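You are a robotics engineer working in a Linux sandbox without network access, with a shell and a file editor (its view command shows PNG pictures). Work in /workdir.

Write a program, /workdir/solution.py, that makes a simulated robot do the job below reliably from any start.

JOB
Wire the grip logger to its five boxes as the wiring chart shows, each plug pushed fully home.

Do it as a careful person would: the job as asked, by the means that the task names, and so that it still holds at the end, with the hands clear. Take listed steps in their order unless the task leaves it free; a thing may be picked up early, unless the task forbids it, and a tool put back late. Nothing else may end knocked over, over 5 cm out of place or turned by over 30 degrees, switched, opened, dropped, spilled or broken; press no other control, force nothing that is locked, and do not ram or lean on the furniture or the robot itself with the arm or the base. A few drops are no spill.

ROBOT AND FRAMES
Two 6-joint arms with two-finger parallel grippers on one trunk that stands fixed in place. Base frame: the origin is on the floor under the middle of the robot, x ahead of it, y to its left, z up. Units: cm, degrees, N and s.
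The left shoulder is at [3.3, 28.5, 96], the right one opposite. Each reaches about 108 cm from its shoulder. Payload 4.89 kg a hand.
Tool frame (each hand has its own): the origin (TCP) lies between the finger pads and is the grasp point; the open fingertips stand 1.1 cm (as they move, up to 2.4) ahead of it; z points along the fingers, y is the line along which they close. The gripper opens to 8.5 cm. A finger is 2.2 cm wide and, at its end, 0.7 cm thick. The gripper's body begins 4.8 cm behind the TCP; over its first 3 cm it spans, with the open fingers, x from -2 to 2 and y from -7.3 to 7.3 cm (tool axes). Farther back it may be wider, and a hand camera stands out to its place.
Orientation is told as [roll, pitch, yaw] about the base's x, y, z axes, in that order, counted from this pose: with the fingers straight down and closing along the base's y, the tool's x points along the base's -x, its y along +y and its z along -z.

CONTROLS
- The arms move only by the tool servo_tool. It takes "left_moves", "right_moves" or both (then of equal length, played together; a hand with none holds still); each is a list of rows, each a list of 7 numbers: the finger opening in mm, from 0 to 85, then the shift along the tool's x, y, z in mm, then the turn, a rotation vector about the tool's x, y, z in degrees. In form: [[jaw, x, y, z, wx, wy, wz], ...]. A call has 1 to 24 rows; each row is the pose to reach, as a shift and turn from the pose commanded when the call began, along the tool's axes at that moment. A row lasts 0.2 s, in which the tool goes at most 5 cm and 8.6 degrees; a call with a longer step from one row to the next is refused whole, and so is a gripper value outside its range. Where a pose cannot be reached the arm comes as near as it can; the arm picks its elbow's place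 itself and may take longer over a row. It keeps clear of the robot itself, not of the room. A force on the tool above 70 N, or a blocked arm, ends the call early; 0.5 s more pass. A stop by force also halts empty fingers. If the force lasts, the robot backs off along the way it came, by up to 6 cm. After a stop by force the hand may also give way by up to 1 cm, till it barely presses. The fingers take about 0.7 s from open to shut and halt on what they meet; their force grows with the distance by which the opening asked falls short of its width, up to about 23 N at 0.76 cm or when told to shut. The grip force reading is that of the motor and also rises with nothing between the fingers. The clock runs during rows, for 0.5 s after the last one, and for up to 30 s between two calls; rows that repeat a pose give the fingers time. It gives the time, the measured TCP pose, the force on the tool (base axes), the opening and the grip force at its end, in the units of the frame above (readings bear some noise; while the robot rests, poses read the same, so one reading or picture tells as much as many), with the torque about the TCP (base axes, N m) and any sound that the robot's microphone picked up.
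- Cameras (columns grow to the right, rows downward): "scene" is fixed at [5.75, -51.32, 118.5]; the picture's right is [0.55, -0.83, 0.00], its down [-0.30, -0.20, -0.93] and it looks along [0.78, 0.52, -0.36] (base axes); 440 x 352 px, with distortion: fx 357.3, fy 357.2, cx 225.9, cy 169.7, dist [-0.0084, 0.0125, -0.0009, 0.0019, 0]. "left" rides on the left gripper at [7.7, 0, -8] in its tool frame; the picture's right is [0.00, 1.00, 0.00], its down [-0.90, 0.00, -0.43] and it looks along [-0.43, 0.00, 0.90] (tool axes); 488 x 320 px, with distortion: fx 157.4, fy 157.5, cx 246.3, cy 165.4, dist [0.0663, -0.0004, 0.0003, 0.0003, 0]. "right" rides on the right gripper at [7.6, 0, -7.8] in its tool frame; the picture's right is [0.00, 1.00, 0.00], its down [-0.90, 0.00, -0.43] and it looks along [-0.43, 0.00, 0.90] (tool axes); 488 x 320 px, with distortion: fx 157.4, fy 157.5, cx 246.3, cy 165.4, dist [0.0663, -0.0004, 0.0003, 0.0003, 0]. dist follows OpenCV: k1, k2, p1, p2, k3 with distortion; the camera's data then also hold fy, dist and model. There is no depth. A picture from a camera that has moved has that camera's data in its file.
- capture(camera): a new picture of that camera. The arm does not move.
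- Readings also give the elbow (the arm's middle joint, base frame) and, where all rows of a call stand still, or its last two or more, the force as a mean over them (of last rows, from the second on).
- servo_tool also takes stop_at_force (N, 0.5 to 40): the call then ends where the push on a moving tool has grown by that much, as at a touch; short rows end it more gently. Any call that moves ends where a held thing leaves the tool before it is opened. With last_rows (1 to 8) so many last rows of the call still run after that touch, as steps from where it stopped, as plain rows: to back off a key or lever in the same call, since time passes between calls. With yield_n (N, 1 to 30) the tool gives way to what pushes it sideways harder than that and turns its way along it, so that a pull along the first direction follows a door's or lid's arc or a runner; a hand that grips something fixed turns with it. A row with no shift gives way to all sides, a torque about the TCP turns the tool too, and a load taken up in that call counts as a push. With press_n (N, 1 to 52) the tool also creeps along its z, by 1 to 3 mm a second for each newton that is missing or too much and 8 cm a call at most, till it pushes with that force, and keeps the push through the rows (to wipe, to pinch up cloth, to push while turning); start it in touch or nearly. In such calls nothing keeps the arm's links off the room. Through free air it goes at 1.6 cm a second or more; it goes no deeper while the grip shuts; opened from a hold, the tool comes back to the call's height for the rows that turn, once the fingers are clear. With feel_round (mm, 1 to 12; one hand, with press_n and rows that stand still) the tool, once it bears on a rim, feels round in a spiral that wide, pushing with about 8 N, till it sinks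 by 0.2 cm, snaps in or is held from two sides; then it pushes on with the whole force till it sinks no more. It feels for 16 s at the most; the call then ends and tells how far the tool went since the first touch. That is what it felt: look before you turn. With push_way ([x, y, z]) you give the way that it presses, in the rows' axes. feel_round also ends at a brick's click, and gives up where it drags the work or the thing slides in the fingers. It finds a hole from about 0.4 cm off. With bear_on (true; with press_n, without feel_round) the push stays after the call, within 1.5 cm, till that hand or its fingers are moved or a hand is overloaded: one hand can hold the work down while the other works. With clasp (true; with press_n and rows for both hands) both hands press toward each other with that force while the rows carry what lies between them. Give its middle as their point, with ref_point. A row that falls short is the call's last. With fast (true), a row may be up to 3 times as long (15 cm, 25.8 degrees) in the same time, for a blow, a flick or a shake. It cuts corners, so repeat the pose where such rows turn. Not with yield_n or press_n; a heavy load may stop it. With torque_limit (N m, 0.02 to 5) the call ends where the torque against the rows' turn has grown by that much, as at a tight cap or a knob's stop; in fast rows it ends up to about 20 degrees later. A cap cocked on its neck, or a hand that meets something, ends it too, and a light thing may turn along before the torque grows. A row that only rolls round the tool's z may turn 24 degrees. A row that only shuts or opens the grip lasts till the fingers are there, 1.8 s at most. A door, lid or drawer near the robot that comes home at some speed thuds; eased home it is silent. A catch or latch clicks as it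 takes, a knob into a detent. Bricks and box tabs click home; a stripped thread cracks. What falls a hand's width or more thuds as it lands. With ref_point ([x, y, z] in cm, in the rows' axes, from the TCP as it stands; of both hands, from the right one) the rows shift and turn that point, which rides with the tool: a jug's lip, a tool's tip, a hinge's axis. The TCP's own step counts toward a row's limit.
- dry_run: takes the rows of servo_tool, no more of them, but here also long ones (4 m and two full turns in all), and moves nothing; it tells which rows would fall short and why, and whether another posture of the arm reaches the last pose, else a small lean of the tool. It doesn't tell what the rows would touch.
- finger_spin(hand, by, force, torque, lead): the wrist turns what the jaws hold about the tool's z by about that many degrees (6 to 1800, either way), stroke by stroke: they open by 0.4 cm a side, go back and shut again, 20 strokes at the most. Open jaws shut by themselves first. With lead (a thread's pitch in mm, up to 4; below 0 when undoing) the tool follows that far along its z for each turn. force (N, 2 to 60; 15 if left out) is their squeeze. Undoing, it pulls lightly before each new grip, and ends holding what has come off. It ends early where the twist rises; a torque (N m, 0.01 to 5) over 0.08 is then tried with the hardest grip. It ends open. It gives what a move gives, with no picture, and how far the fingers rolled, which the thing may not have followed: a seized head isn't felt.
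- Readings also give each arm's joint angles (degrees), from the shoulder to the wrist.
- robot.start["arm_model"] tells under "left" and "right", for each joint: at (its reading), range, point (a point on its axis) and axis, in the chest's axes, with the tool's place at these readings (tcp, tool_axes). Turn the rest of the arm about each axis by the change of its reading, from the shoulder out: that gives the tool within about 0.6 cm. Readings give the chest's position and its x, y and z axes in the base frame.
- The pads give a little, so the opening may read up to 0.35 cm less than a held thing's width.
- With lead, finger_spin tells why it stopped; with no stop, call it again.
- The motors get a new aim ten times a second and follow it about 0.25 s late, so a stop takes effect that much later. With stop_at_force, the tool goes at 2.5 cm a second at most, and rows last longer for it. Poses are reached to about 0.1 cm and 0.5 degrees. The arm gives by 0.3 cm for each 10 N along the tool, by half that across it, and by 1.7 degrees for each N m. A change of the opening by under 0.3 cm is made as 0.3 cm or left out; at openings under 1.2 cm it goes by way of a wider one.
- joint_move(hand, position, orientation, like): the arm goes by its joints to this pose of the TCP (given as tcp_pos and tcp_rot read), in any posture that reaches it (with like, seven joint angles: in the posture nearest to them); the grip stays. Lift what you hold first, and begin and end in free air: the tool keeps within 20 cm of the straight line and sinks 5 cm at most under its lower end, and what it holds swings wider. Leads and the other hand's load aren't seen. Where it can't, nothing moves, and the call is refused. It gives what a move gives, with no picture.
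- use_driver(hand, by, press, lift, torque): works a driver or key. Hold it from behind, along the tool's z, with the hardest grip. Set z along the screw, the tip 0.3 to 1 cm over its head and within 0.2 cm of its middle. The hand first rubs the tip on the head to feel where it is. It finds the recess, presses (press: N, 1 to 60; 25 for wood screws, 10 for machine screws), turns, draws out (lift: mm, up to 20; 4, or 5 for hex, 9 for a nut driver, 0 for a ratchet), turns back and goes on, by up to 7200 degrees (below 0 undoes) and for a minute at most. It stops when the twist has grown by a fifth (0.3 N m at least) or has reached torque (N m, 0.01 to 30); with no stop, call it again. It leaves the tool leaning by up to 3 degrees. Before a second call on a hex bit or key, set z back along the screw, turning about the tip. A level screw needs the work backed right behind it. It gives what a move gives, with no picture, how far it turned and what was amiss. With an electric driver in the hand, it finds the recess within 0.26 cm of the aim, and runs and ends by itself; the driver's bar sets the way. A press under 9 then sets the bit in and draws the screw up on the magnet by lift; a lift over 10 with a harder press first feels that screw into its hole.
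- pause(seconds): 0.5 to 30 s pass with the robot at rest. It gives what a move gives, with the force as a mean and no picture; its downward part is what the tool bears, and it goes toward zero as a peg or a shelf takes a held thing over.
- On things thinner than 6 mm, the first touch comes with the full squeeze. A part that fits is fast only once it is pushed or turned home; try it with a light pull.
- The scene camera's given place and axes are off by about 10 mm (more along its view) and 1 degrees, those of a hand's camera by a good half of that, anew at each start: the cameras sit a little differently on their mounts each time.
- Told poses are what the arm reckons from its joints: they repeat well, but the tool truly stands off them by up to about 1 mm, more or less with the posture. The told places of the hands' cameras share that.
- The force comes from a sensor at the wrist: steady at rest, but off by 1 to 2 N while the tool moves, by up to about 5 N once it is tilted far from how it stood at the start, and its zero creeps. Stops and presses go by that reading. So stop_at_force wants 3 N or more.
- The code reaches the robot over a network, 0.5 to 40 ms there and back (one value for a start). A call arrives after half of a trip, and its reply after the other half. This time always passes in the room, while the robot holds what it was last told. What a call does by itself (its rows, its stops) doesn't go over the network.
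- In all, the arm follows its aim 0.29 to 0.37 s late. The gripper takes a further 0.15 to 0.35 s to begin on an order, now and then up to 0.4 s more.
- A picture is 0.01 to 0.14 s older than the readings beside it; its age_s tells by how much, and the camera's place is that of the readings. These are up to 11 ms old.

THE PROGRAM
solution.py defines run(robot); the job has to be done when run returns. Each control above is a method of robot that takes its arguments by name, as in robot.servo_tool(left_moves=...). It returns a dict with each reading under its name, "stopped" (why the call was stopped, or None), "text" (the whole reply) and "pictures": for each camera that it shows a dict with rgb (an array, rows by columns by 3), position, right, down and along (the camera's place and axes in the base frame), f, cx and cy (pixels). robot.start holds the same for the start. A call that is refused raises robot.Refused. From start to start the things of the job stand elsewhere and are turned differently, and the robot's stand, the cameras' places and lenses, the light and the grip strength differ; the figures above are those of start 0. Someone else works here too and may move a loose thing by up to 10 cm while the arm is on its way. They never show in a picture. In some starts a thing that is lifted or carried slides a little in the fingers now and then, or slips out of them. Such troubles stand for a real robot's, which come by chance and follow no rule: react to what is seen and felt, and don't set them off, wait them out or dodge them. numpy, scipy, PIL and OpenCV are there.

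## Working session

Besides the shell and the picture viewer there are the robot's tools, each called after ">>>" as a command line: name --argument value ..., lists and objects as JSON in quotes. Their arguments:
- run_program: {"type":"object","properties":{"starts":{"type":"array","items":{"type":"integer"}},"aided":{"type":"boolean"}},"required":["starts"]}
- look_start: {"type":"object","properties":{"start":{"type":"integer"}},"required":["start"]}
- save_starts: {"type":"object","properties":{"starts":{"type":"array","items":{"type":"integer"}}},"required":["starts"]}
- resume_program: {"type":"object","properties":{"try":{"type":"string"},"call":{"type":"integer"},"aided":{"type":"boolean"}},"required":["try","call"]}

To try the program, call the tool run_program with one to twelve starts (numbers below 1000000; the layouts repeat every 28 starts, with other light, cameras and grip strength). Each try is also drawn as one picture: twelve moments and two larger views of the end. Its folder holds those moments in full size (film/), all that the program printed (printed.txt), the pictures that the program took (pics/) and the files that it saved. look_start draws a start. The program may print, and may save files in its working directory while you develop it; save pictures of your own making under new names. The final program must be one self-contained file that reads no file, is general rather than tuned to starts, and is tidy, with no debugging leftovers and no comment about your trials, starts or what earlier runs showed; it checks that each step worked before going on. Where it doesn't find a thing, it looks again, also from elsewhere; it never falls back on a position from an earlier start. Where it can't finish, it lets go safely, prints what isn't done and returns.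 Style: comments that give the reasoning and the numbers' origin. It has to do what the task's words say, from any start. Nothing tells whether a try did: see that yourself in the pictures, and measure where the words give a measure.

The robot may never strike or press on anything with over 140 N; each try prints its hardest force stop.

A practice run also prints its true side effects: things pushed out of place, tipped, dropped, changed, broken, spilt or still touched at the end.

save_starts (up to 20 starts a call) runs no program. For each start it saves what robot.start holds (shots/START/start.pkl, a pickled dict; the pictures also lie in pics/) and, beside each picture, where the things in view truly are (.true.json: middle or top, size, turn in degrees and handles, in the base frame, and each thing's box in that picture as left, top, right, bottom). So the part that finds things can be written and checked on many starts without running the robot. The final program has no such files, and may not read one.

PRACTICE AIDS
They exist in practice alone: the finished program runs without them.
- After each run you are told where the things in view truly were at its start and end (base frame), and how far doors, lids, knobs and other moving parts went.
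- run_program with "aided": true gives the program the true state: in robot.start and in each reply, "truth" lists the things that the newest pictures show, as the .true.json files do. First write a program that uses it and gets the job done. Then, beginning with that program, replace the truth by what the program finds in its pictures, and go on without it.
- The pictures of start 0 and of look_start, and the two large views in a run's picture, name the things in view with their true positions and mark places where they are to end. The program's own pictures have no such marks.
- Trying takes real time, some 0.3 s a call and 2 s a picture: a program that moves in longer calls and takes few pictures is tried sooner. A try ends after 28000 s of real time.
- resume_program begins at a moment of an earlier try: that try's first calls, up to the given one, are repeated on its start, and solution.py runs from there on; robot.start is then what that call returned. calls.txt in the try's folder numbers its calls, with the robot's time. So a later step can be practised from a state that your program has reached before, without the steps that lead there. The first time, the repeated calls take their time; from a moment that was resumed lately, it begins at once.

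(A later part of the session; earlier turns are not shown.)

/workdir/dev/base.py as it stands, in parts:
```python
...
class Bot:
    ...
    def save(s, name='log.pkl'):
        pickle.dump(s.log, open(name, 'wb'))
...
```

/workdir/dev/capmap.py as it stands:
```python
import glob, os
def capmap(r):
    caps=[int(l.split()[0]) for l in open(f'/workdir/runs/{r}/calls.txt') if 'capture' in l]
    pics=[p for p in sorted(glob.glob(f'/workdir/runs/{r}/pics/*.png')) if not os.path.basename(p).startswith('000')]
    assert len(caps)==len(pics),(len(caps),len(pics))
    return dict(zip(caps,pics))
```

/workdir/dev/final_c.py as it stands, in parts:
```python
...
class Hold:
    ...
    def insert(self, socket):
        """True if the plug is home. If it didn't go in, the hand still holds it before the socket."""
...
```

>>> run_program --starts '[328,329,330,331,332,333,334,335]'

```text
start 328: the program ran to its end; ended at 973 s after 567 calls; force stops 0; side effects: none; picture: runs/041_start328/film.png
truly, at the start (base frame, cm): black lead middle [81.8, 23.1, 74.2]; black plug middle [75.4, 18.3, 74.6], turned 88.0 degrees; black plug middle [75.8, 29.7, 74.6], turned 88.0 degrees; red lead middle [78.1, 38.2, 74.3]; red plug middle [67.6, 34.5, 74.7], turned 79.0 degrees; red plug middle [69.8, 45.7, 74.7], turned 79.0 degrees; yellow lead middle [78.3, 6.7, 74.3]; yellow plug middle [69.6, 0.0, 74.7], turned 96.0 degrees; yellow plug middle [68.5, 11.4, 74.7], turned 96.0 degrees; white lead middle [81.7, -28.1, 74.4]; white plug middle [80.4, -38.1, 74.5], turned 121.0 degrees; white plug middle [73.7, -26.4, 74.5], turned 113.0 degrees; green lead middle [81.9, -10.9, 74.5]; green plug middle [82.0, -17.1, 74.6], turned 118.0 degrees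; green plug middle [76.5, -7.1, 74.6], turned 118.0 degrees
truly, at the end (base frame, cm): black lead middle [76.9, 28.1, 75.4]; black plug middle [85.1, 16.7, 77.6], turned -88.0 degrees; black plug middle [85.1, 39.5, 77.6], turned -90.0 degrees; red lead middle [75.4, 19.8, 75.4]; red plug middle [85.9, 12.3, 77.6], turned -89.0 degrees; red plug middle [85.9, 27.5, 77.6], turned -90.0 degrees; yellow lead middle [76.1, -1.5, 75.4]; yellow plug middle [85.9, -10.5, 77.6], turned -91.0 degrees; yellow plug middle [85.9, 7.9, 77.6], turned -89.0 degrees; white lead middle [74.6, -9.2, 75.3]; white plug middle [85.0, -20.5, 77.6], turned -90.0 degrees; white plug middle [85.0, 3.6, 77.6], turned -90.0 degrees; green lead middle [80.5, -19.1, 76.0]; green plug middle [85.2, -30.5, 77.6], turned -91.0 degrees; green plug middle [85.3, -0.9, 77.6], turned -90.0 degrees
All ten plugs are home.

start 329: the program ran to its end; ended at 962 s after 516 calls; force stops 0; side effects: none; picture: runs/041_start329/film.png
truly, at the start (base frame, cm): black lead middle [73.4, 5.8, 74.3]; black plug middle [65.5, -0.3, 74.6], turned 91.0 degrees; black plug middle [65.3, 11.1, 74.6], turned 91.0 degrees; red lead middle [78.3, 31.7, 74.3]; red plug middle [69.4, 25.1, 74.7], turned 96.0 degrees; red plug middle [68.2, 36.4, 74.7], turned 96.0 degrees; yellow lead middle [76.8, -3.7, 74.3]; yellow plug middle [66.8, -8.0, 74.7], turned 82.0 degrees; yellow plug middle [68.4, 3.3, 74.7], turned 82.0 degrees; white lead middle [81.6, -37.1, 74.2]; white plug middle [77.4, -42.1, 74.5], turned 107.0 degrees; white plug middle [74.1, -31.2, 74.5], turned 107.0 degrees; green lead middle [82.2, -20.3, 75.0]; green plug middle [82.7, -25.6, 74.6], turned 121.0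 degrees; green plug middle [76.9, -15.8, 74.6], turned 121.0 degrees
truly, at the end (base frame, cm): black lead middle [80.0, 11.7, 76.2]; black plug middle [85.1, 6.8, 77.6], turned -90.0 degrees; black plug middle [85.1, 29.5, 77.6], turned -90.0 degrees; red lead middle [75.3, 9.8, 75.5]; red plug middle [85.9, 2.4, 77.6], turned -90.0 degrees; red plug middle [85.9, 17.5, 77.6], turned -90.0 degrees; yellow lead middle [76.3, -10.6, 75.2]; yellow plug middle [85.9, -20.5, 77.6], turned -90.0 degrees; yellow plug middle [85.9, -2.0, 77.6], turned -91.0 degrees; white lead middle [80.3, -21.4, 76.4]; white plug middle [85.0, -30.5, 77.6], turned -90.0 degrees; white plug middle [85.0, -6.4, 77.6], turned -90.0 degrees; green lead middle [80.4, -26.2, 76.3]; green plug middle [85.2, -40.5, 77.6], turned -91.0 degrees; green plug middle [85.2, -10.8, 77.6], turned -90.0 degrees
All ten plugs are home.

start 330: the program ran to its end; ended at 883 s after 507 calls; force stops 0; side effects: none; picture: runs/041_start330/film.png
truly, at the start (base frame, cm): black lead middle [81.5, 13.7, 74.2]; black plug middle [77.0, 5.3, 74.6], turned 119.0 degrees; black plug middle [71.4, 15.3, 74.6], turned 119.0 degrees; red lead middle [83.2, 31.5, 74.3]; red plug middle [75.8, 34.3, 74.7], turned 59.0 degrees; red plug middle [81.7, 44.1, 74.7], turned 59.0 degrees; yellow lead middle [82.4, -4.8, 74.3]; yellow plug middle [75.9, -11.6, 74.7], turned 95.0 degrees; yellow plug middle [74.9, -0.3, 74.7], turned 95.0 degrees; white lead middle [77.1, -45.2, 74.2]; white plug middle [67.6, -47.6, 74.5], turned 69.0 degrees; white plug middle [71.7, -36.9, 74.5], turned 69.0 degrees; green lead middle [80.6, -25.0, 74.2]; green plug middle [73.1, -30.6, 74.6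], turned 90.0 degrees; green plug middle [72.5, -19.3, 74.6], turned 91.0 degrees
truly, at the end (base frame, cm): black lead middle [76.5, 18.3, 75.4]; black plug middle [85.1, 6.8, 77.6], turned -90.0 degrees; black plug middle [85.1, 29.5, 77.6], turned -90.0 degrees; red lead middle [76.6, 9.0, 75.7]; red plug middle [85.9, 2.4, 77.6], turned -90.0 degrees; red plug middle [85.9, 17.4, 77.6], turned -89.0 degrees; yellow lead middle [76.3, -11.2, 75.5]; yellow plug middle [85.9, -20.5, 77.6], turned -90.0 degrees; yellow plug middle [85.9, -2.0, 77.6], turned -90.0 degrees; white lead middle [76.2, -18.4, 75.6]; white plug middle [85.0, -30.5, 77.6], turned -90.0 degrees; white plug middle [85.0, -6.4, 77.6], turned -90.0 degrees; green lead middle [77.5, -25.6, 75.2]; green plug middle [85.2, -40.5, 77.6], turned -90.0 degrees; green plug middle [85.2, -10.8, 77.6], turned -90.0 degrees
All ten plugs are home.

start 331: the program ran to its end; ended at 991 s after 538 calls; force stops 0; side effects: none; picture: runs/041_start331/film.png
truly, at the start (base frame, cm): black lead middle [76.6, 2.5, 74.6]; black plug middle [70.1, -7.1, 74.6], turned 88.0 degrees; black plug middle [70.2, 4.3, 75.1], turned 87.0 degrees; red lead middle [81.2, 23.3, 74.3]; red plug middle [71.3, 18.2, 74.7], turned 87.0 degrees; red plug middle [71.9, 29.6, 74.7], turned 87.0 degrees; yellow lead middle [82.3, -8.8, 74.3]; yellow plug middle [73.6, -12.0, 74.7], turned 58.0 degrees; yellow plug middle [79.6, -2.3, 74.7], turned 58.0 degrees; white lead middle [76.3, -41.7, 74.2]; white plug middle [70.1, -49.3, 74.5], turned 105.0 degrees; white plug middle [67.0, -38.3, 74.5], turned 105.0 degrees; green lead middle [75.3, -28.0, 74.2]; green plug middle [67.1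, -33.2, 74.6], turned 86.0 degrees; green plug middle [67.8, -21.8, 74.6], turned 86.0 degrees
truly, at the end (base frame, cm): black lead middle [78.0, 10.7, 77.1]; black plug middle [85.1, 24.5, 77.6], turned -90.0 degrees; black plug middle [85.1, 1.8, 77.6], turned -90.0 degrees; red lead middle [75.4, 7.2, 77.2]; red plug middle [85.9, -2.7, 77.6], turned -89.0 degrees; red plug middle [85.9, 12.5, 77.6], turned -90.0 degrees; yellow lead middle [77.7, -15.2, 75.8]; yellow plug middle [85.9, -25.5, 77.6], turned -91.0 degrees; yellow plug middle [85.9, -7.0, 77.6], turned -90.0 degrees; white lead middle [76.3, -23.4, 75.5]; white plug middle [85.0, -35.5, 77.6], turned -91.0 degrees; white plug middle [85.0, -11.5, 77.6], turned -90.0 degrees; green lead middle [77.1, -30.7, 75.4]; green plug middle [85.2, -45.5, 77.6], turned -90.0 degrees; green plug middle [85.2, -15.8, 77.6], turned -90.0 degrees
All ten plugs are home.

start 332: the program ran to its end; ended at 1011 s after 548 calls; force stops 0; side effects: none; picture: runs/041_start332/film.png
truly, at the start (base frame, cm): black lead middle [76.8, 12.1, 74.4]; black plug middle [67.9, 4.3, 74.6], turned 62.0 degrees; black plug middle [72.4, 17.9, 74.9], turned 41.0 degrees; red lead middle [89.1, 44.8, 74.3]; red plug middle [79.5, 39.1, 74.7], turned 90.0 degrees; red plug middle [79.4, 50.5, 74.7], turned 90.0 degrees; yellow lead middle [85.6, -4.1, 78.4]; yellow plug middle [78.5, -4.1, 74.7], turned 76.0 degrees; yellow plug middle [81.2, 7.0, 74.7], turned 76.0 degrees; white lead middle [81.7, -40.4, 74.2]; white plug middle [73.8, -46.2, 74.5], turned 91.0 degrees; white plug middle [73.6, -34.8, 74.5], turned 91.0 degrees; green lead middle [77.3, -15.2, 74.2]; green plug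 middle [68.5, -19.3, 74.6], turned 79.0 degrees; green plug middle [70.6, -8.1, 74.6], turned 79.0 degrees
truly, at the end (base frame, cm): black lead middle [79.1, 24.3, 75.9]; black plug middle [85.1, 11.7, 77.6], turned -89.0 degrees; black plug middle [85.1, 34.5, 77.6], turned -90.0 degrees; red lead middle [79.0, 18.5, 76.5]; red plug middle [85.9, 7.3, 77.6], turned -89.0 degrees; red plug middle [85.9, 22.4, 77.6], turned -89.0 degrees; yellow lead middle [80.5, -5.9, 77.3]; yellow plug middle [85.9, -15.5, 77.6], turned -90.0 degrees; yellow plug middle [85.9, 3.0, 77.6], turned 82.0 degrees; white lead middle [76.3, -13.4, 76.0]; white plug middle [85.0, -25.5, 77.6], turned -90.0 degrees; white plug middle [85.0, -1.4, 77.5], turned -90.0 degrees; green lead middle [77.1, -20.7, 75.2]; green plug middle [85.2, -35.5, 77.6], turned -90.0 degrees; green plug middle [85.2, -5.8, 77.6], turned -90.0 degrees
All ten plugs are home.

start 333: the program ran to its end; ended at 2137 s after 1162 calls; force stops 0; side effects: none; picture: runs/041_start333/film.png
truly, at the start (base frame, cm): black lead middle [74.8, 12.8, 74.7]; black plug middle [67.9, 5.3, 74.6], turned 96.0 degrees; black plug middle [66.7, 16.6, 74.6], turned 96.0 degrees; red lead middle [78.8, 43.8, 74.3]; red plug middle [71.5, 35.4, 74.7], turned 108.0 degrees; red plug middle [67.9, 46.2, 74.7], turned 108.0 degrees; yellow lead middle [82.3, 0.6, 74.3]; yellow plug middle [74.2, -4.2, 74.7], turned 82.0 degrees; yellow plug middle [75.8, 7.1, 74.7], turned 82.0 degrees; white lead middle [78.7, -29.2, 74.2]; white plug middle [75.0, -38.4, 74.5], turned 122.0 degrees; white plug middle [68.9, -28.7, 74.5], turned 122.0 degrees; green lead middle [80.6, -15.0, 74.2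]; green plug middle [73.4, -21.5, 74.6], turned 96.0 degrees; green plug middle [72.2, -10.1, 74.6], turned 96.0 degrees
truly, at the end (base frame, cm): black lead middle [80.7, 23.1, 76.5]; black plug middle [85.1, 11.7, 77.6], turned 89.0 degrees; black plug middle [85.1, 34.5, 77.6], turned -90.0 degrees; red lead middle [74.9, 14.9, 75.5]; red plug middle [85.9, 7.4, 77.6], turned -90.0 degrees; red plug middle [85.6, 22.5, 77.6], turned -90.0 degrees; yellow lead middle [76.6, -6.8, 75.4]; yellow plug middle [85.9, -15.5, 77.6], turned -90.0 degrees; yellow plug middle [85.9, 3.0, 77.6], turned -90.0 degrees; white lead middle [76.3, -13.4, 75.6]; white plug middle [85.0, -25.5, 77.6], turned -90.0 degrees; white plug middle [85.0, -1.5, 77.6], turned -90.0 degrees; green lead middle [77.2, -20.7, 75.5]; green plug middle [85.2, -35.6, 77.6], turned -90.0 degrees; green plug middle [85.2, -5.8, 77.6], turned -90.0 degrees
Not done: red lead in LEFT FINGER

start 334: the program ran to its end; ended at 1104 s after 577 calls; force stops 0; side effects: none; picture: runs/041_start334/film.png
truly, at the start (base frame, cm): black lead middle [77.8, -7.8, 74.2]; black plug middle [69.3, -12.8, 74.6], turned 85.0 degrees; black plug middle [70.2, -1.5, 74.6], turned 85.0 degrees; red lead middle [83.1, 18.5, 74.3]; red plug middle [76.3, 12.0, 74.7], turned 97.0 degrees; red plug middle [75.0, 23.3, 74.7], turned 97.0 degrees; yellow lead middle [85.4, -8.2, 78.0]; yellow plug middle [80.1, -18.8, 74.7], turned 106.0 degrees; yellow plug middle [77.0, -7.9, 74.7], turned 106.0 degrees; white lead middle [78.9, -50.9, 74.2]; white plug middle [70.3, -55.8, 74.5], turned 84.0 degrees; white plug middle [71.5, -44.5, 74.5], turned 84.0 degrees; green lead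 middle [78.5, -28.3, 74.2]; green plug middle [74.0, -36.9, 74.6], turned 117.0 degrees; green plug middle [68.9, -26.7, 74.6], turned 117.0 degrees
truly, at the end (base frame, cm): black lead middle [78.3, 6.2, 75.7]; black plug middle [85.1, -3.3, 77.6], turned -88.0 degrees; black plug middle [85.1, 19.5, 77.6], turned -90.0 degrees; red lead middle [76.8, 1.4, 77.0]; red plug middle [85.9, -7.6, 77.6], turned -90.0 degrees; red plug middle [85.9, 7.5, 77.6], turned -91.0 degrees; yellow lead middle [83.3, -23.6, 76.5]; yellow plug middle [85.9, -30.5, 77.6], turned -86.0 degrees; yellow plug middle [85.9, -12.0, 77.6], turned -90.0 degrees; white lead middle [76.4, -28.3, 75.5]; white plug middle [85.0, -40.5, 77.6], turned -90.0 degrees; white plug middle [85.1, -16.4, 77.6], turned -90.0 degrees; green lead middle [77.7, -35.6, 75.1]; green plug middle [85.3, -50.5, 77.6], turned -90.0 degrees; green plug middle [85.3, -20.8, 77.6], turned -90.0 degrees
All ten plugs are home.

start 335: the program ran to its end; ended at 1094 s after 581 calls; force stops 0; side effects: none; picture: runs/041_start335/film.png
truly, at the start (base frame, cm): black lead middle [79.6, 18.8, 74.2]; black plug middle [70.7, 14.4, 74.6], turned 81.0 degrees; black plug middle [72.4, 25.7, 74.6], turned 81.0 degrees; red lead middle [86.7, 43.0, 74.3]; red plug middle [81.0, 33.5, 74.7], turned 118.0 degrees; red plug middle [75.5, 43.5, 74.7], turned 119.0 degrees; yellow lead middle [84.8, 2.4, 77.7]; yellow plug middle [79.6, -8.2, 74.7], turned 114.0 degrees; yellow plug middle [74.8, 2.0, 74.7], turned 115.0 degrees; white lead middle [75.3, -37.4, 74.2]; white plug middle [70.5, -46.0, 74.5], turned 115.0 degrees; white plug middle [65.6, -35.7, 74.5], turned 115.0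 degrees; green lead middle [79.8, -7.5, 74.2]; green plug middle [73.3, -14.7, 74.6], turned 102.0 degrees; green plug middle [70.8, -3.6, 74.6], turned 103.0 degrees
truly, at the end (base frame, cm): black lead middle [76.8, 18.0, 75.3]; black plug middle [85.1, 6.8, 77.6], turned -90.0 degrees; black plug middle [85.1, 29.5, 77.6], turned -90.0 degrees; red lead middle [75.4, 9.8, 75.5]; red plug middle [85.9, 2.3, 77.6], turned -89.0 degrees; red plug middle [85.9, 17.5, 77.6], turned -90.0 degrees; yellow lead middle [75.1, -10.8, 76.5]; yellow plug middle [85.9, -20.5, 77.6], turned -91.0 degrees; yellow plug middle [85.9, -2.0, 77.6], turned -90.0 degrees; white lead middle [76.3, -18.2, 76.6]; white plug middle [85.0, -30.5, 77.6], turned -90.0 degrees; white plug middle [85.0, -6.4, 77.6], turned -90.0 degrees; green lead middle [76.4, -25.4, 75.2]; green plug middle [85.2, -40.5, 77.6], turned -90.0 degrees; green plug middle [85.3, -10.8, 77.6], turned -90.0 degrees
All ten plugs are home.
```

```bash
cd /workdir; cat > dev/sheet.py <<'E'
import sys; sys.path.insert(0,'/workdir/dev')
from capmap import capmap
from PIL import Image, ImageDraw
def sheet(r, ns, cols=4, box=(84,0,404,230), size=(400,288)):
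    m=capmap(r); M=Image.new('RGB',(size[0]*cols,size[1]*((len(ns)+cols-1)//cols)))
    for i,n in enumerate(ns):
        im=Image.open(m[n]).convert('RGB').crop(box).resize(size,Image.LANCZOS)
        ImageDraw.Draw(im).text((4,4),'%d %s'%(n,m[n].split('_')[-1][0]),fill=(255,0,255))
        M.paste(im,(size[0]*(i%cols),size[1]*(i//cols)))
    M.save('/workdir/dev/m.png')
def story(r, first=0):
    L=[l.split() for l in open(f'/workdir/runs/{r}/calls.txt')]; out=[]; k=0
    for n,t,_,kind in [l[:4] for l in L]:
        if kind=='capture':
            if int(n)>=first: out.append(('+%d '%k if k>2 else '')+n)
            k=0
        else: k+=1
    print(r,' '.join(out),'+%d'%k)
E
python3 - <<'E'
import sys; sys.path.insert(0,'dev')
from sheet import *
story('040_start320',22); story('041_start333',22)
E
```

```text
040_start320 23 25 27 29 +12 42 44 46 48 +27 76 78 80 82 +29 112 114 116 118 +12 131 133 135 137 +28 166 168 170 172 +30 203 205 207 209 +12 222 224 226 228 +27 256 258 260 262 +13 276 279 281 283 +27 311 313 315 317 +25 343 345 347 349 +26 376 378 380 382 +31 414 416 418 420 +136 557 559 561 563 +105 669 671 673 675 +12 688 690 +6 697 699 701 703 705 707 709 +6 716 718 720 722 724 726 728 +6 735 737 739 741 743 745 747 +6 754 756 758 760 762 764 766 +6 773 775 777 779 781 783 785 +6 792 794 796 798 800 802 804 +6 811 813 815 817 819 821 823 +6 830 832 834 836 838 840 842 +6 849 851 853 855 857 859 861 +6 868 870 872 874 876 878 880 +6 887 889 891 893 895 897 899 +6 906 908 910 912 914 916 918 +93 1012 1014 1016 1018 1020 1022 1024 +6 1031 1033 1035 1037 1039 1041 1043 +6 1050 1052 1054 1056 1058 1060 1062 +6 1069 1071 1073 1075 1077 1079 1081 +6 1088 1090 1092 1094 1096 1098 1100 +6 1107 1109 1111 1113 1115 1117 1119 +13 1133 1135 1137 1139 1141 1143 1145 +13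 1159 1161 1163 1165 1167 1169 1171 +12 1184 1186 1188 1190 1192 1194 1196 +12 1209 1211 1213 1215 1217 1219 1221 +12 1234 1236 1238 1240 1242 1244 1246 +12 1259 1261 1263 1265 1267 1269 1271 +98
041_start333 23 25 27 29 +27 57 59 61 63 +26 90 92 94 96 +12 109 111 113 115 +30 146 149 151 +7 159 161 163 165 +12 178 180 182 184 +28 213 215 217 219 +12 232 234 236 238 +26 265 267 269 271 +26 298 300 302 304 +24 329 331 333 335 337 339 341 +12 354 356 358 360 362 364 366 368 370 372 374 376 378 380 382 384 386 388 390 392 394 396 398 400 402 404 406 +13 420 422 424 426 428 430 432 434 436 438 440 442 444 446 448 450 452 454 456 458 460 462 464 466 468 +12 481 483 485 487 +24 512 514 516 518 +12 531 533 535 537 +31 569 571 573 575 +123 699 701 703 705 +13 719 721 723 725 727 +123 851 853 855 857 +13 871 873 875 877 879 +124 1004 1006 1008 1010 +13 1024 1026 1028 1030 1032 +122 1155 1157 1159 1161 +1
```

```bash
cd /workdir && md5sum solution.py dev/final_c.py && cat dev/sheet.py && ls runs | tail -30
```

```text
5ef1eee3ff7429a9f0df86ece037b73f  solution.py
5ef1eee3ff7429a9f0df86ece037b73f  dev/final_c.py
import sys; sys.path.insert(0,'/workdir/dev')
from capmap import capmap
from PIL import Image, ImageDraw
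def sheet(r, ns, cols=4, box=(84,0,404,230), size=(400,288)):
    m=capmap(r); M=Image.new('RGB',(size[0]*cols,size[1]*((len(ns)+cols-1)//cols)))
    for i,n in enumerate(ns):
        im=Image.open(m[n]).convert('RGB').crop(box).resize(size,Image.LANCZOS)
        ImageDraw.Draw(im).text((4,4),'%d %s'%(n,m[n].split('_')[-1][0]),fill=(255,0,255))
        M.paste(im,(size[0]*(i%cols),size[1]*(i//cols)))
    M.save('/workdir/dev/m.png')
def story(r, first=0):
    L=[l.split() for l in open(f'/workdir/runs/{r}/calls.txt')]; out=[]; k=0
    for n,t,_,kind in [l[:4] for l in L]:
        if kind=='capture':
            if int(n)>=first: out.append(('+%d '%k if k>2 else '')+n)
            k=0
        else: k+=1
    print(r,' '.join(out),'+%d'%k)
038_start238
039_start308
039_start309
039_start310
039_start311
039_start312
039_start313
039_start314
039_start315
039_start316
039_start317
039_start318
039_start319
040_start320
040_start321
040_start322
040_start323
040_start324
040_start325
040_start326
040_start327
041_start328
041_start329
041_start330
041_start331
041_start332
041_start333
041_start334
041_start335
mock
```

```bash
cd /workdir && cat src/60_job* 
```

```text
# ------------------------------------------------------------------ handling a plug

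STIFFNESS = 31.0      # N per cm by which the arm gives under a push on a plug
SIDE_STIFFNESS = 50.0     # the same across the push, where it is 30 to 45; more keeps the yielding calm
PUSH = 24.0           # the stiffest plug goes home with about 18; from about 28 it slides in the pads
SNAG = 14.0           # a dragged lead pulls with 1 or 2 N; much more means that a cord has caught
STRADDLE = 0.95       # an opening that passes a plug's relief, 0.86 thick, but not the slimmest body
JAW_STEP = 0.32       # a little over the smallest change of the opening that the fingers make
ROLL = 50.0           # a flat plug that stands on its side tips over from 41 degrees


class Hold:
    """One grasp, from closing the fingers to letting go."""

    def __init__(self, rig, row, grasp):
        self.rig, self.row, self.grasp, self.hand = rig, row, grasp, grasp.hand
        self.width = None       # of what the fingers have shut on; None while they are open
        self.unloaded = None    # the force as it reads before a push

    def come_down(self, pose):
        arrived = (self.rig.move(self.hand, pose.moved(4.0 * UP))
                   and self.rig.move(self.hand, pose, step=0.5, stop_at_force=12.0))
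        note_hand(self.rig, self.hand, "down")  #D
        return arrived

    def closes_to(self, opening):
        """Close the fingers that far. True if nothing holds them up; 0.17 cm short, they squeeze with 5 N."""
        free = self.rig.set_jaws(self.hand, opening) < opening + 0.17
        note("    soft", round(self.rig.width(self.hand) - opening, 2), self.rig.reading[self.hand + "_finger_force"], opening)  #D
        note_hand(self.rig, self.hand, "HELDUP", look=True) if not free else 0  #D
        return free

    def pinch(self):
        """Shut the fingers step by step till they squeeze, and then fully. Gives their width.

        A cord at the plug's corner then slips aside. With the full force at once it would wedge.
        """
        rig, hand = self.rig, self.hand
        while rig.jaws[hand] > max(rig.width(hand) - 0.45, JAW_STEP):
            rig.set_jaws(hand, rig.jaws[hand] - JAW_STEP)
            note("    step", round(rig.jaws[hand], 2), rig.width(hand), rig.reading[hand + "_finger_force"])  #D
        return rig.set_jaws(hand, 0.0)

    def take(self):
        """Come down and pinch. True if the fingers hold something of the expected width."""
        rig, hand, grasp = self.rig, self.hand, self.grasp
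        # A cord that is crushed beside the plug can shoot out and jolt the arm, so the fingers feel for one first.
        if self.come_down(grasp.pose) and self.closes_to(grasp.gauge + 0.1 if grasp.on_body else STRADDLE):
            self.width = self.pinch()
            note_hand(rig, hand, "shut", look=True)  #D
            grasp.offset[2] += grasp.pose.place[2] - rig.tool(hand)[0][2]
            expected = (self.is_square() or self.is_on_side()) if grasp.on_body else 0.15 < self.width < 1.0
            if expected and rig.is_at(hand, grasp.pose, 0.8):
                return True
        self.let_go(max(grasp.opening, rig.width(hand) + 0.5))
        return False

    def is_square(self):
        """Whether the pads lie on the body's two sides; a cord caught with it adds 0.15 cm and more."""
        return abs(self.width - self.grasp.gauge) < 0.1

    def is_on_side(self):
        return not self.is_square() and abs(self.width - PLUGS[self.grasp.plug.lead].height) < 0.1

    def holds(self):
        return self.width is not None and self.rig.width(self.hand) > self.width - 0.15

    def let_go(self, opening):
        rig, hand = self.rig, self.hand
        rig.set_jaws(hand, opening)
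        self.width, pose = None, rig.pose(hand)
        clear = pose.moved(-3.0 * pose.axes[:, 2])
        rig.move(hand, clear, replace(clear.at_height(TRAVEL_Z), roll=0.0), step=3.0)

    def carry(self, goal, height):
        """Lift the plug and bring it to 2.5 cm over a pose. True if it is still held.

        If something holds it back, it is returned to where it lay: there the cords are slack.
        """
        rig, hand, row = self.rig, self.hand, self.row
        start = rig.pose(hand)
        path = [start.moved(0.4 * UP)]
        if self.grasp.back_out:
            path.append(path[-1].moved(-self.grasp.back_out * heading(self.grasp.plug.yaw)))
            path.append(path[-1].moved(2.0 * UP))
            self.grasp.back_out = 0.0
        # Nearer to the row than 6.5 cm, a plug could rise into a seated one or swing into a housing.
        grip = path[-1].place + fingertip(self.width) * start.axes[:, 2]
        if row.depth(grip) > -6.5:
            path.append(path[-1].moved(-(row.depth(grip) + 6.5) * row.inward))
        across = [path[-1].at_height(height), goal.at_height(height)]
        if not all(has_room(pose, self.width, row) for pose in Rig.between(hand, across, 3.0)):
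            across = [pose.at_height(TRAVEL_Z) for pose in across]
        arrived = rig.move(hand, *path, *across, goal.moved(2.5 * UP), step=2.0, stop_at_force=SNAG)
        note_hand(rig, hand, "carried")  #D
        if not arrived and self.holds():
            note_hand(rig, hand, "SNAGGED", look=True)  #D
            if rig.move(hand, path[-1].at_height(rig.pose(hand).place[2]), *path[::-1], step=2.0, stop_at_force=SNAG):
                rig.move(hand, start, step=0.4, stop_at_force=6.0)
        if not (arrived and self.holds()):
            self.let_go(self.grasp.opening)
        return self.holds()

    def lay_down(self, pose, roll=0.0):
        """Lay the plug on the bench; with a roll, so that it tips over as the fingers open. True if it got there."""
        rig, hand, grasp = self.rig, self.hand, self.grasp
        if roll:
            body = pose.axes.T @ frame(pose.yaw + 180.0 * grasp.backwards) @ grasp.offset
            rolled = within_spin(hand, replace(pose, roll=roll))
            rolled = rolled.moved((pose.axes - rolled.axes) @ body)
            lowest = (rolled.place + gripper_points(grasp.opening) @ rolled.axes.T)[:, 2].min()
            pose = rolled.moved((BENCH_Z + 0.1 - lowest) * UP)
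        note("lay", pose.place, round(pose.yaw), roll)  #D
        if not self.carry(grasp.drawn_from(pose), CARRY_Z if roll else SHIFT_Z):
            return False
        rig.move(hand, pose.moved(0.6 * UP), pose, step=0.4, stop_at_force=6.0)
        note_hand(rig, hand, "laid", look=True)  #D
        self.let_go(grasp.opening)
        return True

    def way_home(self, socket):
        return self.grasp.carrying(seated_plug(socket, self.row)).place - self.rig.tool(self.hand)[0]

    def short_of(self, socket):
        return self.way_home(socket) @ self.row.inward

    def pushing(self):
        return (self.unloaded - self.rig.force(self.hand)) @ self.row.inward

    def side_load(self):
        return self.rig.force(self.hand) - self.unloaded + self.pushing() * self.row.inward

    def aim_for(self, force, yielding=False):
        """Shift the hand's aim by as much as gives that push if the plug stays where it is."""
        shift = (force - self.pushing()) / STIFFNESS * self.row.inward + yielding * self.side_load() / SIDE_STIFFNESS
        self.rig.nudge(self.hand, shift, math.ceil(np.linalg.norm(shift) / 0.35) or 1)

    def push(self, socket, straight=False):
        """Push till the plug stops. A straight push, for a pin in its hole, also yields sideways.

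        A stretched arm bears down with half the force of its push, which can jam the pin.
        """
        for _ in range(12):
            firm = self.pushing() > PUSH - 2.5 and not (straight and np.linalg.norm(self.side_load()) > 4.5)
            if firm or self.short_of(socket) < -0.5 or not self.holds():
                break
            self.aim_for(PUSH, straight)
        note("    push", round(self.short_of(socket), 2), round(self.pushing(), 1), self.rig.width(self.hand), _, self.side_load())  #D

    def is_fast(self):
        """Whether the plug withstands a light pull. Some come out with 3 N, so the pull begins from rest."""
        self.aim_for(3.0)
        self.aim_for(-4.0)
        note("    pull", 0, round(self.pushing(), 1))  #D
        return self.holds() and self.pushing() < -1.7

    def feel_for_hole(self):
        rig, hand = self.rig, self.hand
        way = [float(part) for part in self.row.inward @ rig.tool(hand)[1]]
        rig.servo({hand: [(np.zeros(3), np.zeros(3))] * 2}, press_n=12.0, feel_round=5.0, push_way=way)
        note_hand(rig, hand, "FEEL", look=True)  #D

    def enter(self, socket):
        """Push the plug, which is at the hole or in it, in. True if it is so deep that it would stay by itself."""
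        self.unloaded = self.rig.force(self.hand)
        self.push(socket)
        # On the hole's rim even the shortest pin stops 0.5 cm short, with the pads' give.
        arrived = abs(self.short_of(socket)) < 0.25
        if not self.is_fast():
            if not self.holds():
                return False
            self.feel_for_hole()
            self.push(socket)
            if not (self.is_fast() or arrived):
                return False
        self.push(socket, straight=self.short_of(socket) > 0.4)
        return self.holds() and self.short_of(socket) < 0.5 * socket.shape.pin + 0.05

    def seat(self, socket):
        """Push the plug, which is in its hole, fully home, and only then let go. True if that was done."""
        rig, hand = self.rig, self.hand
        for _ in range(4):
            # A plug that sits askew in the pads jams before it is home; let go, it lines up with the hole.
            self.aim_for(1.0, yielding=True)
            rig.set_jaws(hand, self.width + 0.5)
            # The hand may have yielded, or the plug may have slid back in the pads.
            astray = self.way_home(socket) - max(self.short_of(socket), 0.0) * self.row.inward
            if np.linalg.norm(astray) > 0.3:
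                rig.nudge(hand, astray)
            rig.set_jaws(hand, 0.0)
            if not self.holds():
                note("FELL")  #D
                break
            self.push(socket, straight=True)
            if abs(self.short_of(socket)) < 0.4:
                self.aim_for(3.0, yielding=True)
                self.let_go(self.width + 1.0)
                return True
        return False

    def insert(self, socket):
        """True if the plug is home. If it didn't go in, the hand still holds it before the socket."""
        rig, hand = self.rig, self.hand
        before = self.grasp.before(socket, self.row)
        if not (self.carry(before, CARRY_Z) and rig.move(hand, before, step=0.5, stop_at_force=10.0)):
            return False
        note_hand(rig, hand, "before", look=True)  #D
        if self.enter(socket) and self.seat(socket):
            return True
        note_hand(rig, hand, "BLOCKED", look=True)  #D
        self.aim_for(0.0, yielding=True)
        rig.move(hand, before, step=0.5)
        return False

    def press(self, socket):
        """Push on the back of a seated plug, with the fingers astride its relief, where nothing can slip.

        Gives how far the plug then stands out; None if the fingers didn't get behind it.
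        """
        short = None
        if self.come_down(self.grasp.pose.moved(-STANDOFF * self.row.inward)):
            astride = self.closes_to(STRADDLE)
            self.width, self.unloaded = 0.0, self.rig.force(self.hand)
            self.push(socket, straight=True)
            # The push may have wedged the fingers open and onto the body.
            short = self.short_of(socket) if astride and self.rig.width(self.hand) < STRADDLE + 0.2 else None
            note_hand(self.rig, self.hand, "pressed", look=True)  #D
            self.aim_for(0.0, yielding=True)
        self.let_go(self.grasp.opening)
        return short


# ------------------------------------------------------------------ the job

ASIDE = 14.0          # of a view from beside a plug, which then sees it 33 degrees from above
OVERVIEW_X, OVERVIEW_Z = -18.0, BENCH_Z + 25.0    # of the camera; x counts from the row's front
# Out of the other hand's way, high over the bench's near edge, with the camera towards the row.
PARKED = {hand: Pose(np.array([64.0, 45.0 * side_of(hand), 103.0]), 0.0, 30.0) for hand in HANDS}
# For each hand, the views that fix the sockets: the camera's place from the logger's middle socket
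# (ahead, to the left, up), then yaw and tilt. The wide angles between them give the depth.
SURVEY = {
    "left": (((-18.5, 33.0, 12.5), -35.0, 38.0), ((-19.0, 21.0, 9.0), 0.0, 42.0),
             ((-18.5, 9.0, 12.5), 30.0, 38.0), ((-14.5, 16.0, 19.5), 0.0, 10.0)),
    "right": (((-18.5, -12.0, 12.5), -35.0, 38.0), ((-19.0, -23.0, 9.0), 0.0, 42.0),
              ((-18.5, -35.0, 12.5), 35.0, 38.0), ((-14.5, -22.0, 19.5), 0.0, 10.0)),
}
SWEEP = {"left": (8.0, 32.0), "right": (-16.0, -40.0)}    # overviews, along the row
# A lead that is done hangs over the bench between its sockets, so those leads come first whose
# plugs lie under another's span.
ORDER = ("green", "yellow", "white", "black", "red")


class Job:
    def __init__(self, robot):
        self.rig = Rig(robot)
        self.row = None
        self.loose = {lead: [] for lead in PLUGS}     # the plugs last seen lying on the bench
        self.plans = []       # made since the last time that anything was touched
        self.failed = []      # grasps that came to nothing
        self.hand = "right"   # the one that is over the bench
        self.order = []       # of the leads

    # ---- looking

    def look_with_both(self, poses):
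        self.rig.jaws = dict.fromkeys(HANDS, 8.5)
        self.rig.follow({hand: [pose] for hand, pose in poses.items()})
        return [self.rig.look(hand) for hand in poses]

    def overview(self, y, x=OVERVIEW_X):
        return camera_pose((self.row.middle[0] + x, y, OVERVIEW_Z), 0.0, 5.0)

    def sweep(self):
        return [view for ys in zip(SWEEP["left"], SWEEP["right"]) for view in self.look_with_both(
            {hand: self.overview(self.row.middle[1] + y) for hand, y in zip(HANDS, ys)})]

    def survey(self, aside, back):
        """Find the sockets and correct the cameras' mounts, beginning so far aside and back. True if that worked."""
        views = self.look_with_both({
            hand: camera_pose((ROW_X - 20.0 - back, aside * side_of(hand) - 4.0, BENCH_Z + 17.0), 0.0, 32.0)
            for hand in HANDS})
        self.row = find_row(views)
        if self.row is None:
            return False
        for stops in zip(SURVEY["left"], SURVEY["right"]):
            views += self.look_with_both({hand: camera_pose(self.row.middle + eye + (-back, 0.0, back), yaw, tilt)
                                          for hand, (eye, yaw, tilt) in zip(HANDS, stops)})
        overviews = self.sweep()
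        self.row, mounts, agreeing = adjust(views + overviews, self.row)
        note("survey", self.row.middle, self.row.yaw, mounts, agreeing)  #D
< truncated lines 292-345 >
...poses = [within_spin(hand, replace(above, tilt=tilt).moved(frame(above.yaw) @ (ahead, share * aside, 0.0)))
                 for share in (1.0, 0.7) for ahead in (6.0, 3.0, 0.0) for tilt in (above.tilt, grasp.pose.tilt)]
        pose = next((pose for pose in poses if in_reach(hand, pose) and has_room(pose, 8.5, self.row, 1.0)), None)
        if pose is None:
            return None
        self.rig.jaws[hand] = 8.5
        self.bring(hand, pose)
        return Plan(self.rig.look(hand), self.row)

    def search(self, lead):
        """Look for the lead's loose plugs: where they were, then from other sides and from over the bench's edge."""
        known = self.loose[lead] or self.open_sockets(lead)
        y = np.mean([thing.centre[1] if isinstance(thing, Plug) else thing.place[1] for thing in known])
        self.plans = []
        for aside, x in ((0.0, OVERVIEW_X), (-14.0, -12.0), (-30.0, OVERVIEW_X), (0.0, -BENCH_DEPTH),
                         (30.0, OVERVIEW_X), (14.0, -12.0)):
            self.take_stock(self.look_from(self.overview(np.clip(y + aside, -58.0, 50.0), x)), lead)
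            if len(self.loose[lead]) == len(self.open_sockets(lead)):
                return

    # ---- wiring

    def choose(self, lead):
        """The plug to take next, its socket, and where the lead's other end is."""
        plugs, sockets = sorted(self.loose[lead], key=lambda p: -p.centre[1]), self.open_sockets(lead)
        if len(plugs) == 1:
            seated = next((s.place for s in self.row.sockets if s.lead == lead and s.filled), None)
            return plugs[0], min(sockets, key=lambda s: np.linalg.norm(s.place - plugs[0].centre)), seated
        # The left plug goes into the left socket, so that the lead never crosses itself. That end
        # comes first which draws the cord out, as a slack cord may fall on the other plug.
        options = [(plug, socket, other.centre) for plug, socket, other in zip(plugs, sockets, plugs[::-1])]
        return max(options, key=lambda o: np.linalg.norm(o[1].place - o[2]) - 10.0 * o[1].failures)

    def measure(self, grasp):
        """Look at a grasp's plug from both sides and from above. Gives it as it lies now; None if it is gone."""
        lead, old = grasp.plug.lead, grasp.plug
        towards = np.sign((self.rig.pose(grasp.hand).place - old.centre) @ heading(grasp.pose.yaw + 90.0)) or 1.0
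        near, above, far = (self.look_over(grasp, aside * towards) for aside in (ASIDE, 0.0, -ASIDE))
        if above is None:
            return None
        self.take_stock(above, lead)
        plug = min(self.loose[lead], key=lambda p: np.linalg.norm(p.centre - old.centre), default=old)
        if plug is old or np.linalg.norm(plug.centre - old.centre) > 8.0:
            return None
        fitter = Fitter({plan: plan.evidence(lead, plan.unseated) for plan in (near, above, far) if plan})
        measured = fitter.measure(plug)
        note_measure(fitter, plug, measured)  #D
        self.loose[lead] = [measured if other is plug else other for other in self.loose[lead]]
        # The views disagree if someone has moved the plug between them.
        return measured if measured.match > 0.55 * plug.match else None

    def attempt(self, plug, socket, partner):
        """Take one plug to its socket, or at least to a better place. True if either was done."""
        note("TASK", plug.lead, plug.centre, round(plug.yaw), socket.name)  #D
        measured = False
        for _ in range(4):
            planner = Planner(self.row, self.plans, plug, socket, partner)
            grasp = planner.grasp(self.failed)
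            if grasp is None:
                note("NOGRASP")  #D
                self.draw_out(plug.lead, plug.centre)
                return False
            if measured:
                # A loop of its own cord would ride along on the pin and be pinched against the plate.
                if socket.failures % 3 < 2 and self.plans[-1].is_looped(plug):
                    note("LOOPED")  #D
                    if self.draw_out(plug.lead, plug.centre):
                        return False
                return self.handle(planner, grasp)
            plug = self.measure(grasp)
            if plug is None:
                break
            # The views were from above it and from its sides only if it lay about as expected.
            measured = (np.linalg.norm(plug.centre - grasp.plug.centre) < 4.0
                        and abs(heading(plug.yaw) @ heading(grasp.plug.yaw)) > 0.8)
        note("UNSURE")  #D
        return False

    def reach_for(self, grasp):
        """A hold of what the grasp aims at; None if the fingers didn't get it."""
        self.rig.jaws[grasp.hand] = grasp.opening
        hold = Hold(self.rig, self.row, grasp)
        if self.bring(grasp.hand, grasp.pose.at_height(TRAVEL_Z)) and hold.take():
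            return hold
        self.failed.append(grasp)
        return None

    def handle(self, planner, grasp):
        plug, socket = grasp.plug, planner.socket
        note_pick(grasp, grasp.serves(socket, self.row))  #D
        hold = self.reach_for(grasp)
        if hold is None:
            return False
        # The fingers tell better than the pictures whether the plug lies flat.
        plug.on_side = grasp.on_body and hold.is_on_side()
        direct = grasp.serves(socket, self.row)
        if direct and hold.insert(socket):
            socket.filled, socket.spots = True, ()
            self.loose[plug.lead].remove(plug)
            note("SEATED")  #D
            return True
        if hold.holds():
            pose = planner.resting_pose(grasp, self.rig.pose(grasp.hand).yaw, planner.spots()) or grasp.pose
            if hold.lay_down(pose, plug.on_side * ROLL * (-1) ** socket.failures):
                self.loose[plug.lead].remove(plug)
                self.loose[plug.lead].append(lying_plug(plug.lead, pose.place, pose.yaw))
                socket.spots += (pose.place,)
                if direct:
                    self.clear_way(socket)
                return not direct and not plug.on_side
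        elif hold.width is not None:
            hold.let_go(grasp.opening)
            if hold.unloaded is not None:
                # It left the fingers at the socket, and may hang in the hole.
                self.press_again(socket)
        note("LOST")  #D
        self.failed.append(grasp)
        return socket.filled

    def cord_grasp(self, plans, lead, worth):
        """The grasp of that free piece of the lead's cord whose place is worth most."""
        pieces = [piece for plan in plans for piece in plan.cord_pieces(lead) if self.row.depth(piece[0]) < -3.0]
        for place, yaw in sorted(pieces, key=lambda piece: -worth(piece[0])):
            # The piece is taken like the cord 3 cm behind a plug.
            grasps = list(grasps_of(lying_plug(lead, place + 3.0 * heading(yaw), yaw), self.row, -3.0, 0.12))
            if grasps:
                return min(grasps, key=lambda grasp: grasp.cost + abs(grasp.pose.yaw) / 60.0)
        return None

    def draw_out(self, lead, stuck=None, stroke=10.0):
        """Draw a cord onto the open bench, away from a place or from where a plug hides. True if it was tried."""
        row = self.row
        ends = [s.place for s in row.sockets if s.lead == lead and s.filled]
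        ends += [p.centre for p in self.loose[lead] if stuck is None or np.linalg.norm(p.centre - stuck) > 2.0]
        overhangs = [place for place in (plan.overhang(lead) for plan in self.plans) if place is not None]
        if stuck is None and overhangs:
            # A plug that hangs over the edge, by up to 20 cm, slides back unless it comes up in one go.
            stuck, stroke = overhangs[0], 24.0
        note("TASK", lead, np.zeros(3) if stuck is None else stuck, stroke, "DRAW")  #D

        def worth(place):
            """Near the plug, or else far from the lead's other end; and not where a grasp has failed."""
            tried = 8.0 * sum(np.linalg.norm(f.pose.place - place) < 3.5 for f in self.failed if not f.on_body)
            if stuck is not None:
                return -abs(np.linalg.norm(place - stuck) - 5.0) - tried
            return min((np.linalg.norm(place - end) for end in ends), default=0.0) - tried

        rough = self.cord_grasp(self.plans, lead, worth)
        above = rough and self.look_over(rough)
        grasp = above and self.cord_grasp([above], lead, lambda place: -np.linalg.norm(place - rough.pose.place))
        if not grasp:
            return False
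        start = grasp.pose.place
        stuck = start if stuck is None else stuck

        def cost(pose):
            """Little where the cord draws the plug by the stroke, to mid bench, without pulling on its other end."""
            drawn = np.linalg.norm(pose.place - stuck) - np.linalg.norm(start - stuck)
            strain = max([0.0] + [np.linalg.norm(pose.place - end) - 26.0 for end in ends])
            return (abs(drawn - stroke) + strain + 0.1 * np.linalg.norm(pose.place - start)
                    + 0.5 * abs(row.depth((pose.place + stuck) / 2) + BENCH_DEPTH / 2))

        goals = [grasp.pose.moved(row.axes @ (-depth - row.depth(start), aside, 0.1))
                 for depth in range(9, 22, 3) for aside in range(-24, 25, 3)]
        goal = min((goal for goal in goals if grasp.can_rest(goal, row)), key=cost, default=None)
        if goal:
            note_pick(grasp, False)  #D
            hold = self.reach_for(grasp)
            if hold and not hold.lay_down(goal):
                self.failed.append(grasp)
        return goal is not None

    def clear_way(self, socket):
        """Draw away the cord that lies before a socket. If it arches up, a plug pinches it against the plate."""
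        self.plans = [self.look_from(self.overview(socket.place[1], -9.0))]
        way = socket.place + rectangle((-5.0, 0.0), (-1.2, 1.3)) @ self.row.axes.T
        area, lead = max((self.plans[0].area_of(lead, way), lead) for lead in PLUGS)
        if area > 0.3:
            self.draw_out(lead, socket.place, 6.0)

    def wire(self, lead):
        for _ in range(12):
            sockets = self.open_sockets(lead)
            if not sockets:
                return
            self.search(lead)
            if not self.loose[lead]:
                note("NOTFOUND")  #D
                if self.draw_out(lead):
                    continue
                return
            plug, socket, partner = self.choose(lead)
            if not self.attempt(plug, socket, partner):
                socket.failures += 1
                if socket.failures % 4 == 0:
                    self.search(lead)
                    self.draw_out(lead, plug.centre)

    def seen_gap(self, socket):
        """How far the plug stands out as seen from above, to about 0.2 cm; NaN if it doesn't show."""
        eye = socket.place + self.row.axes @ (-3.0, -4.0, TRAVEL_Z + 7.9 - SOCKET_Z)
        plan = self.look_from(camera_pose(eye, self.row.yaw - 90.0, 0.0))
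        note_gap(self, plan, socket, plan.gap(socket, self.row))  #D
        return plan.gap(socket, self.row)

    def press_again(self, socket):
        """Push a plug home once more, as later leads have tugged at its cord. Gives what Hold.press gives."""
        note("TASK", socket.lead, socket.place, 0, "AGAIN " + socket.name)  #D
        socket.filled = False
        grasps = seated_grasps(socket, self.row, -socket.shape.length / 2 - PAD_HALF)
        for grasp in sorted(grasps, key=lambda grasp: grasp.cost + grasp.lean)[:1] * 3:
            self.rig.jaws[grasp.hand] = grasp.opening
            if self.bring(grasp.hand, grasp.pose.at_height(TRAVEL_Z)):
                short = Hold(self.rig, self.row, grasp).press(socket)
                if short is not None:
                    socket.filled = short > -0.4
                    return short if socket.filled else None
        # Where a cord lies in the fingers' way, a look has to do.
        socket.filled = bool(self.seen_gap(socket) < 0.3)
        return None

    def check(self):
        """Press all seated plugs, and give the sockets whose plugs won't go home."""
        # The fingers may brush a neighbour's cord. That swings a short pin askew, so those come last.
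        sockets = sorted(self.row.sockets, key=lambda socket: -socket.shape.pin)
        shorts = {socket: self.press_again(socket) for socket in sockets if socket.filled}
        note("SHORTS", *["-" if s is None else "%.2f" % s for s in shorts.values()])  #D
        shorts = {socket: short for socket, short in shorts.items() if short is not None}
        # A pinched cord keeps a plug 0.3 cm out. Comparing the plugs cancels the error of the row's place.
        home = [socket for socket, short in shorts.items() if short < np.median([*shorts.values()]) + 0.17]
        return [socket for socket in shorts if socket not in home and not self.looks_home(socket, home)]

    def looks_home(self, socket, home):
        """Whether a plug that felt proud looks as deep as its neighbours: a cord behind it feels the same."""
        neighbours = sorted(home, key=lambda other: np.linalg.norm(other.place - socket.place))[:3]
        gap, *others = [self.seen_gap(s) for s in [socket] + neighbours]
        return gap < np.nanmedian(others + [0.05]) + 0.15

    def take_out(self, socket):
        """Pull a plug that won't go home, lay it on the bench, and clear the way for another try."""
        note("TASK", socket.lead, socket.place, 0, "OUT " + socket.name)  #D
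        socket.filled = False
        grasps = seated_grasps(socket, self.row, pushing_grip(socket.shape) - 0.3)
        hold = grasps and self.reach_for(min(grasps, key=lambda grasp: grasp.cost))
        socket.filled = not hold
        if hold:
            self.rig.move(hold.hand, hold.grasp.before(socket, self.row), step=0.5)
            spot = lying_plug(socket.lead, socket.place - BENCH_DEPTH / 2 * self.row.inward, 45.0 * socket.side)
            hold.lay_down(hold.grasp.carrying(spot))
            self.clear_way(socket)

    def withdraw(self):
        rig = self.rig
        for _ in range(3):
            if rig.follow({hand: [rig.pose(hand).at_height(max(TRAVEL_Z, rig.pose(hand).place[2])), PARKED[hand]]
                           for hand in HANDS}):
                return


def run(robot):
    job = Job(robot)
    if any(job.survey(aside, back) for aside, back in ((20.0, 0.0), (30.0, 2.0), (14.0, 4.0), (24.0, 1.0))):
        proud = []
        for _ in range(4):
            for socket in proud:
                job.take_out(socket)
            for lead in job.order:
                job.wire(lead)
            proud = job.check()
            missing = [f"{s.lead} lead in {s.name}" for s in job.row.sockets if not s.filled or s in proud]
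            if not missing:
                break
    else:
        missing = ["everything, as the sockets weren't found"]
    job.withdraw()
    print("Not done: " + ", ".join(missing) if missing else "All ten plugs are home.")
```

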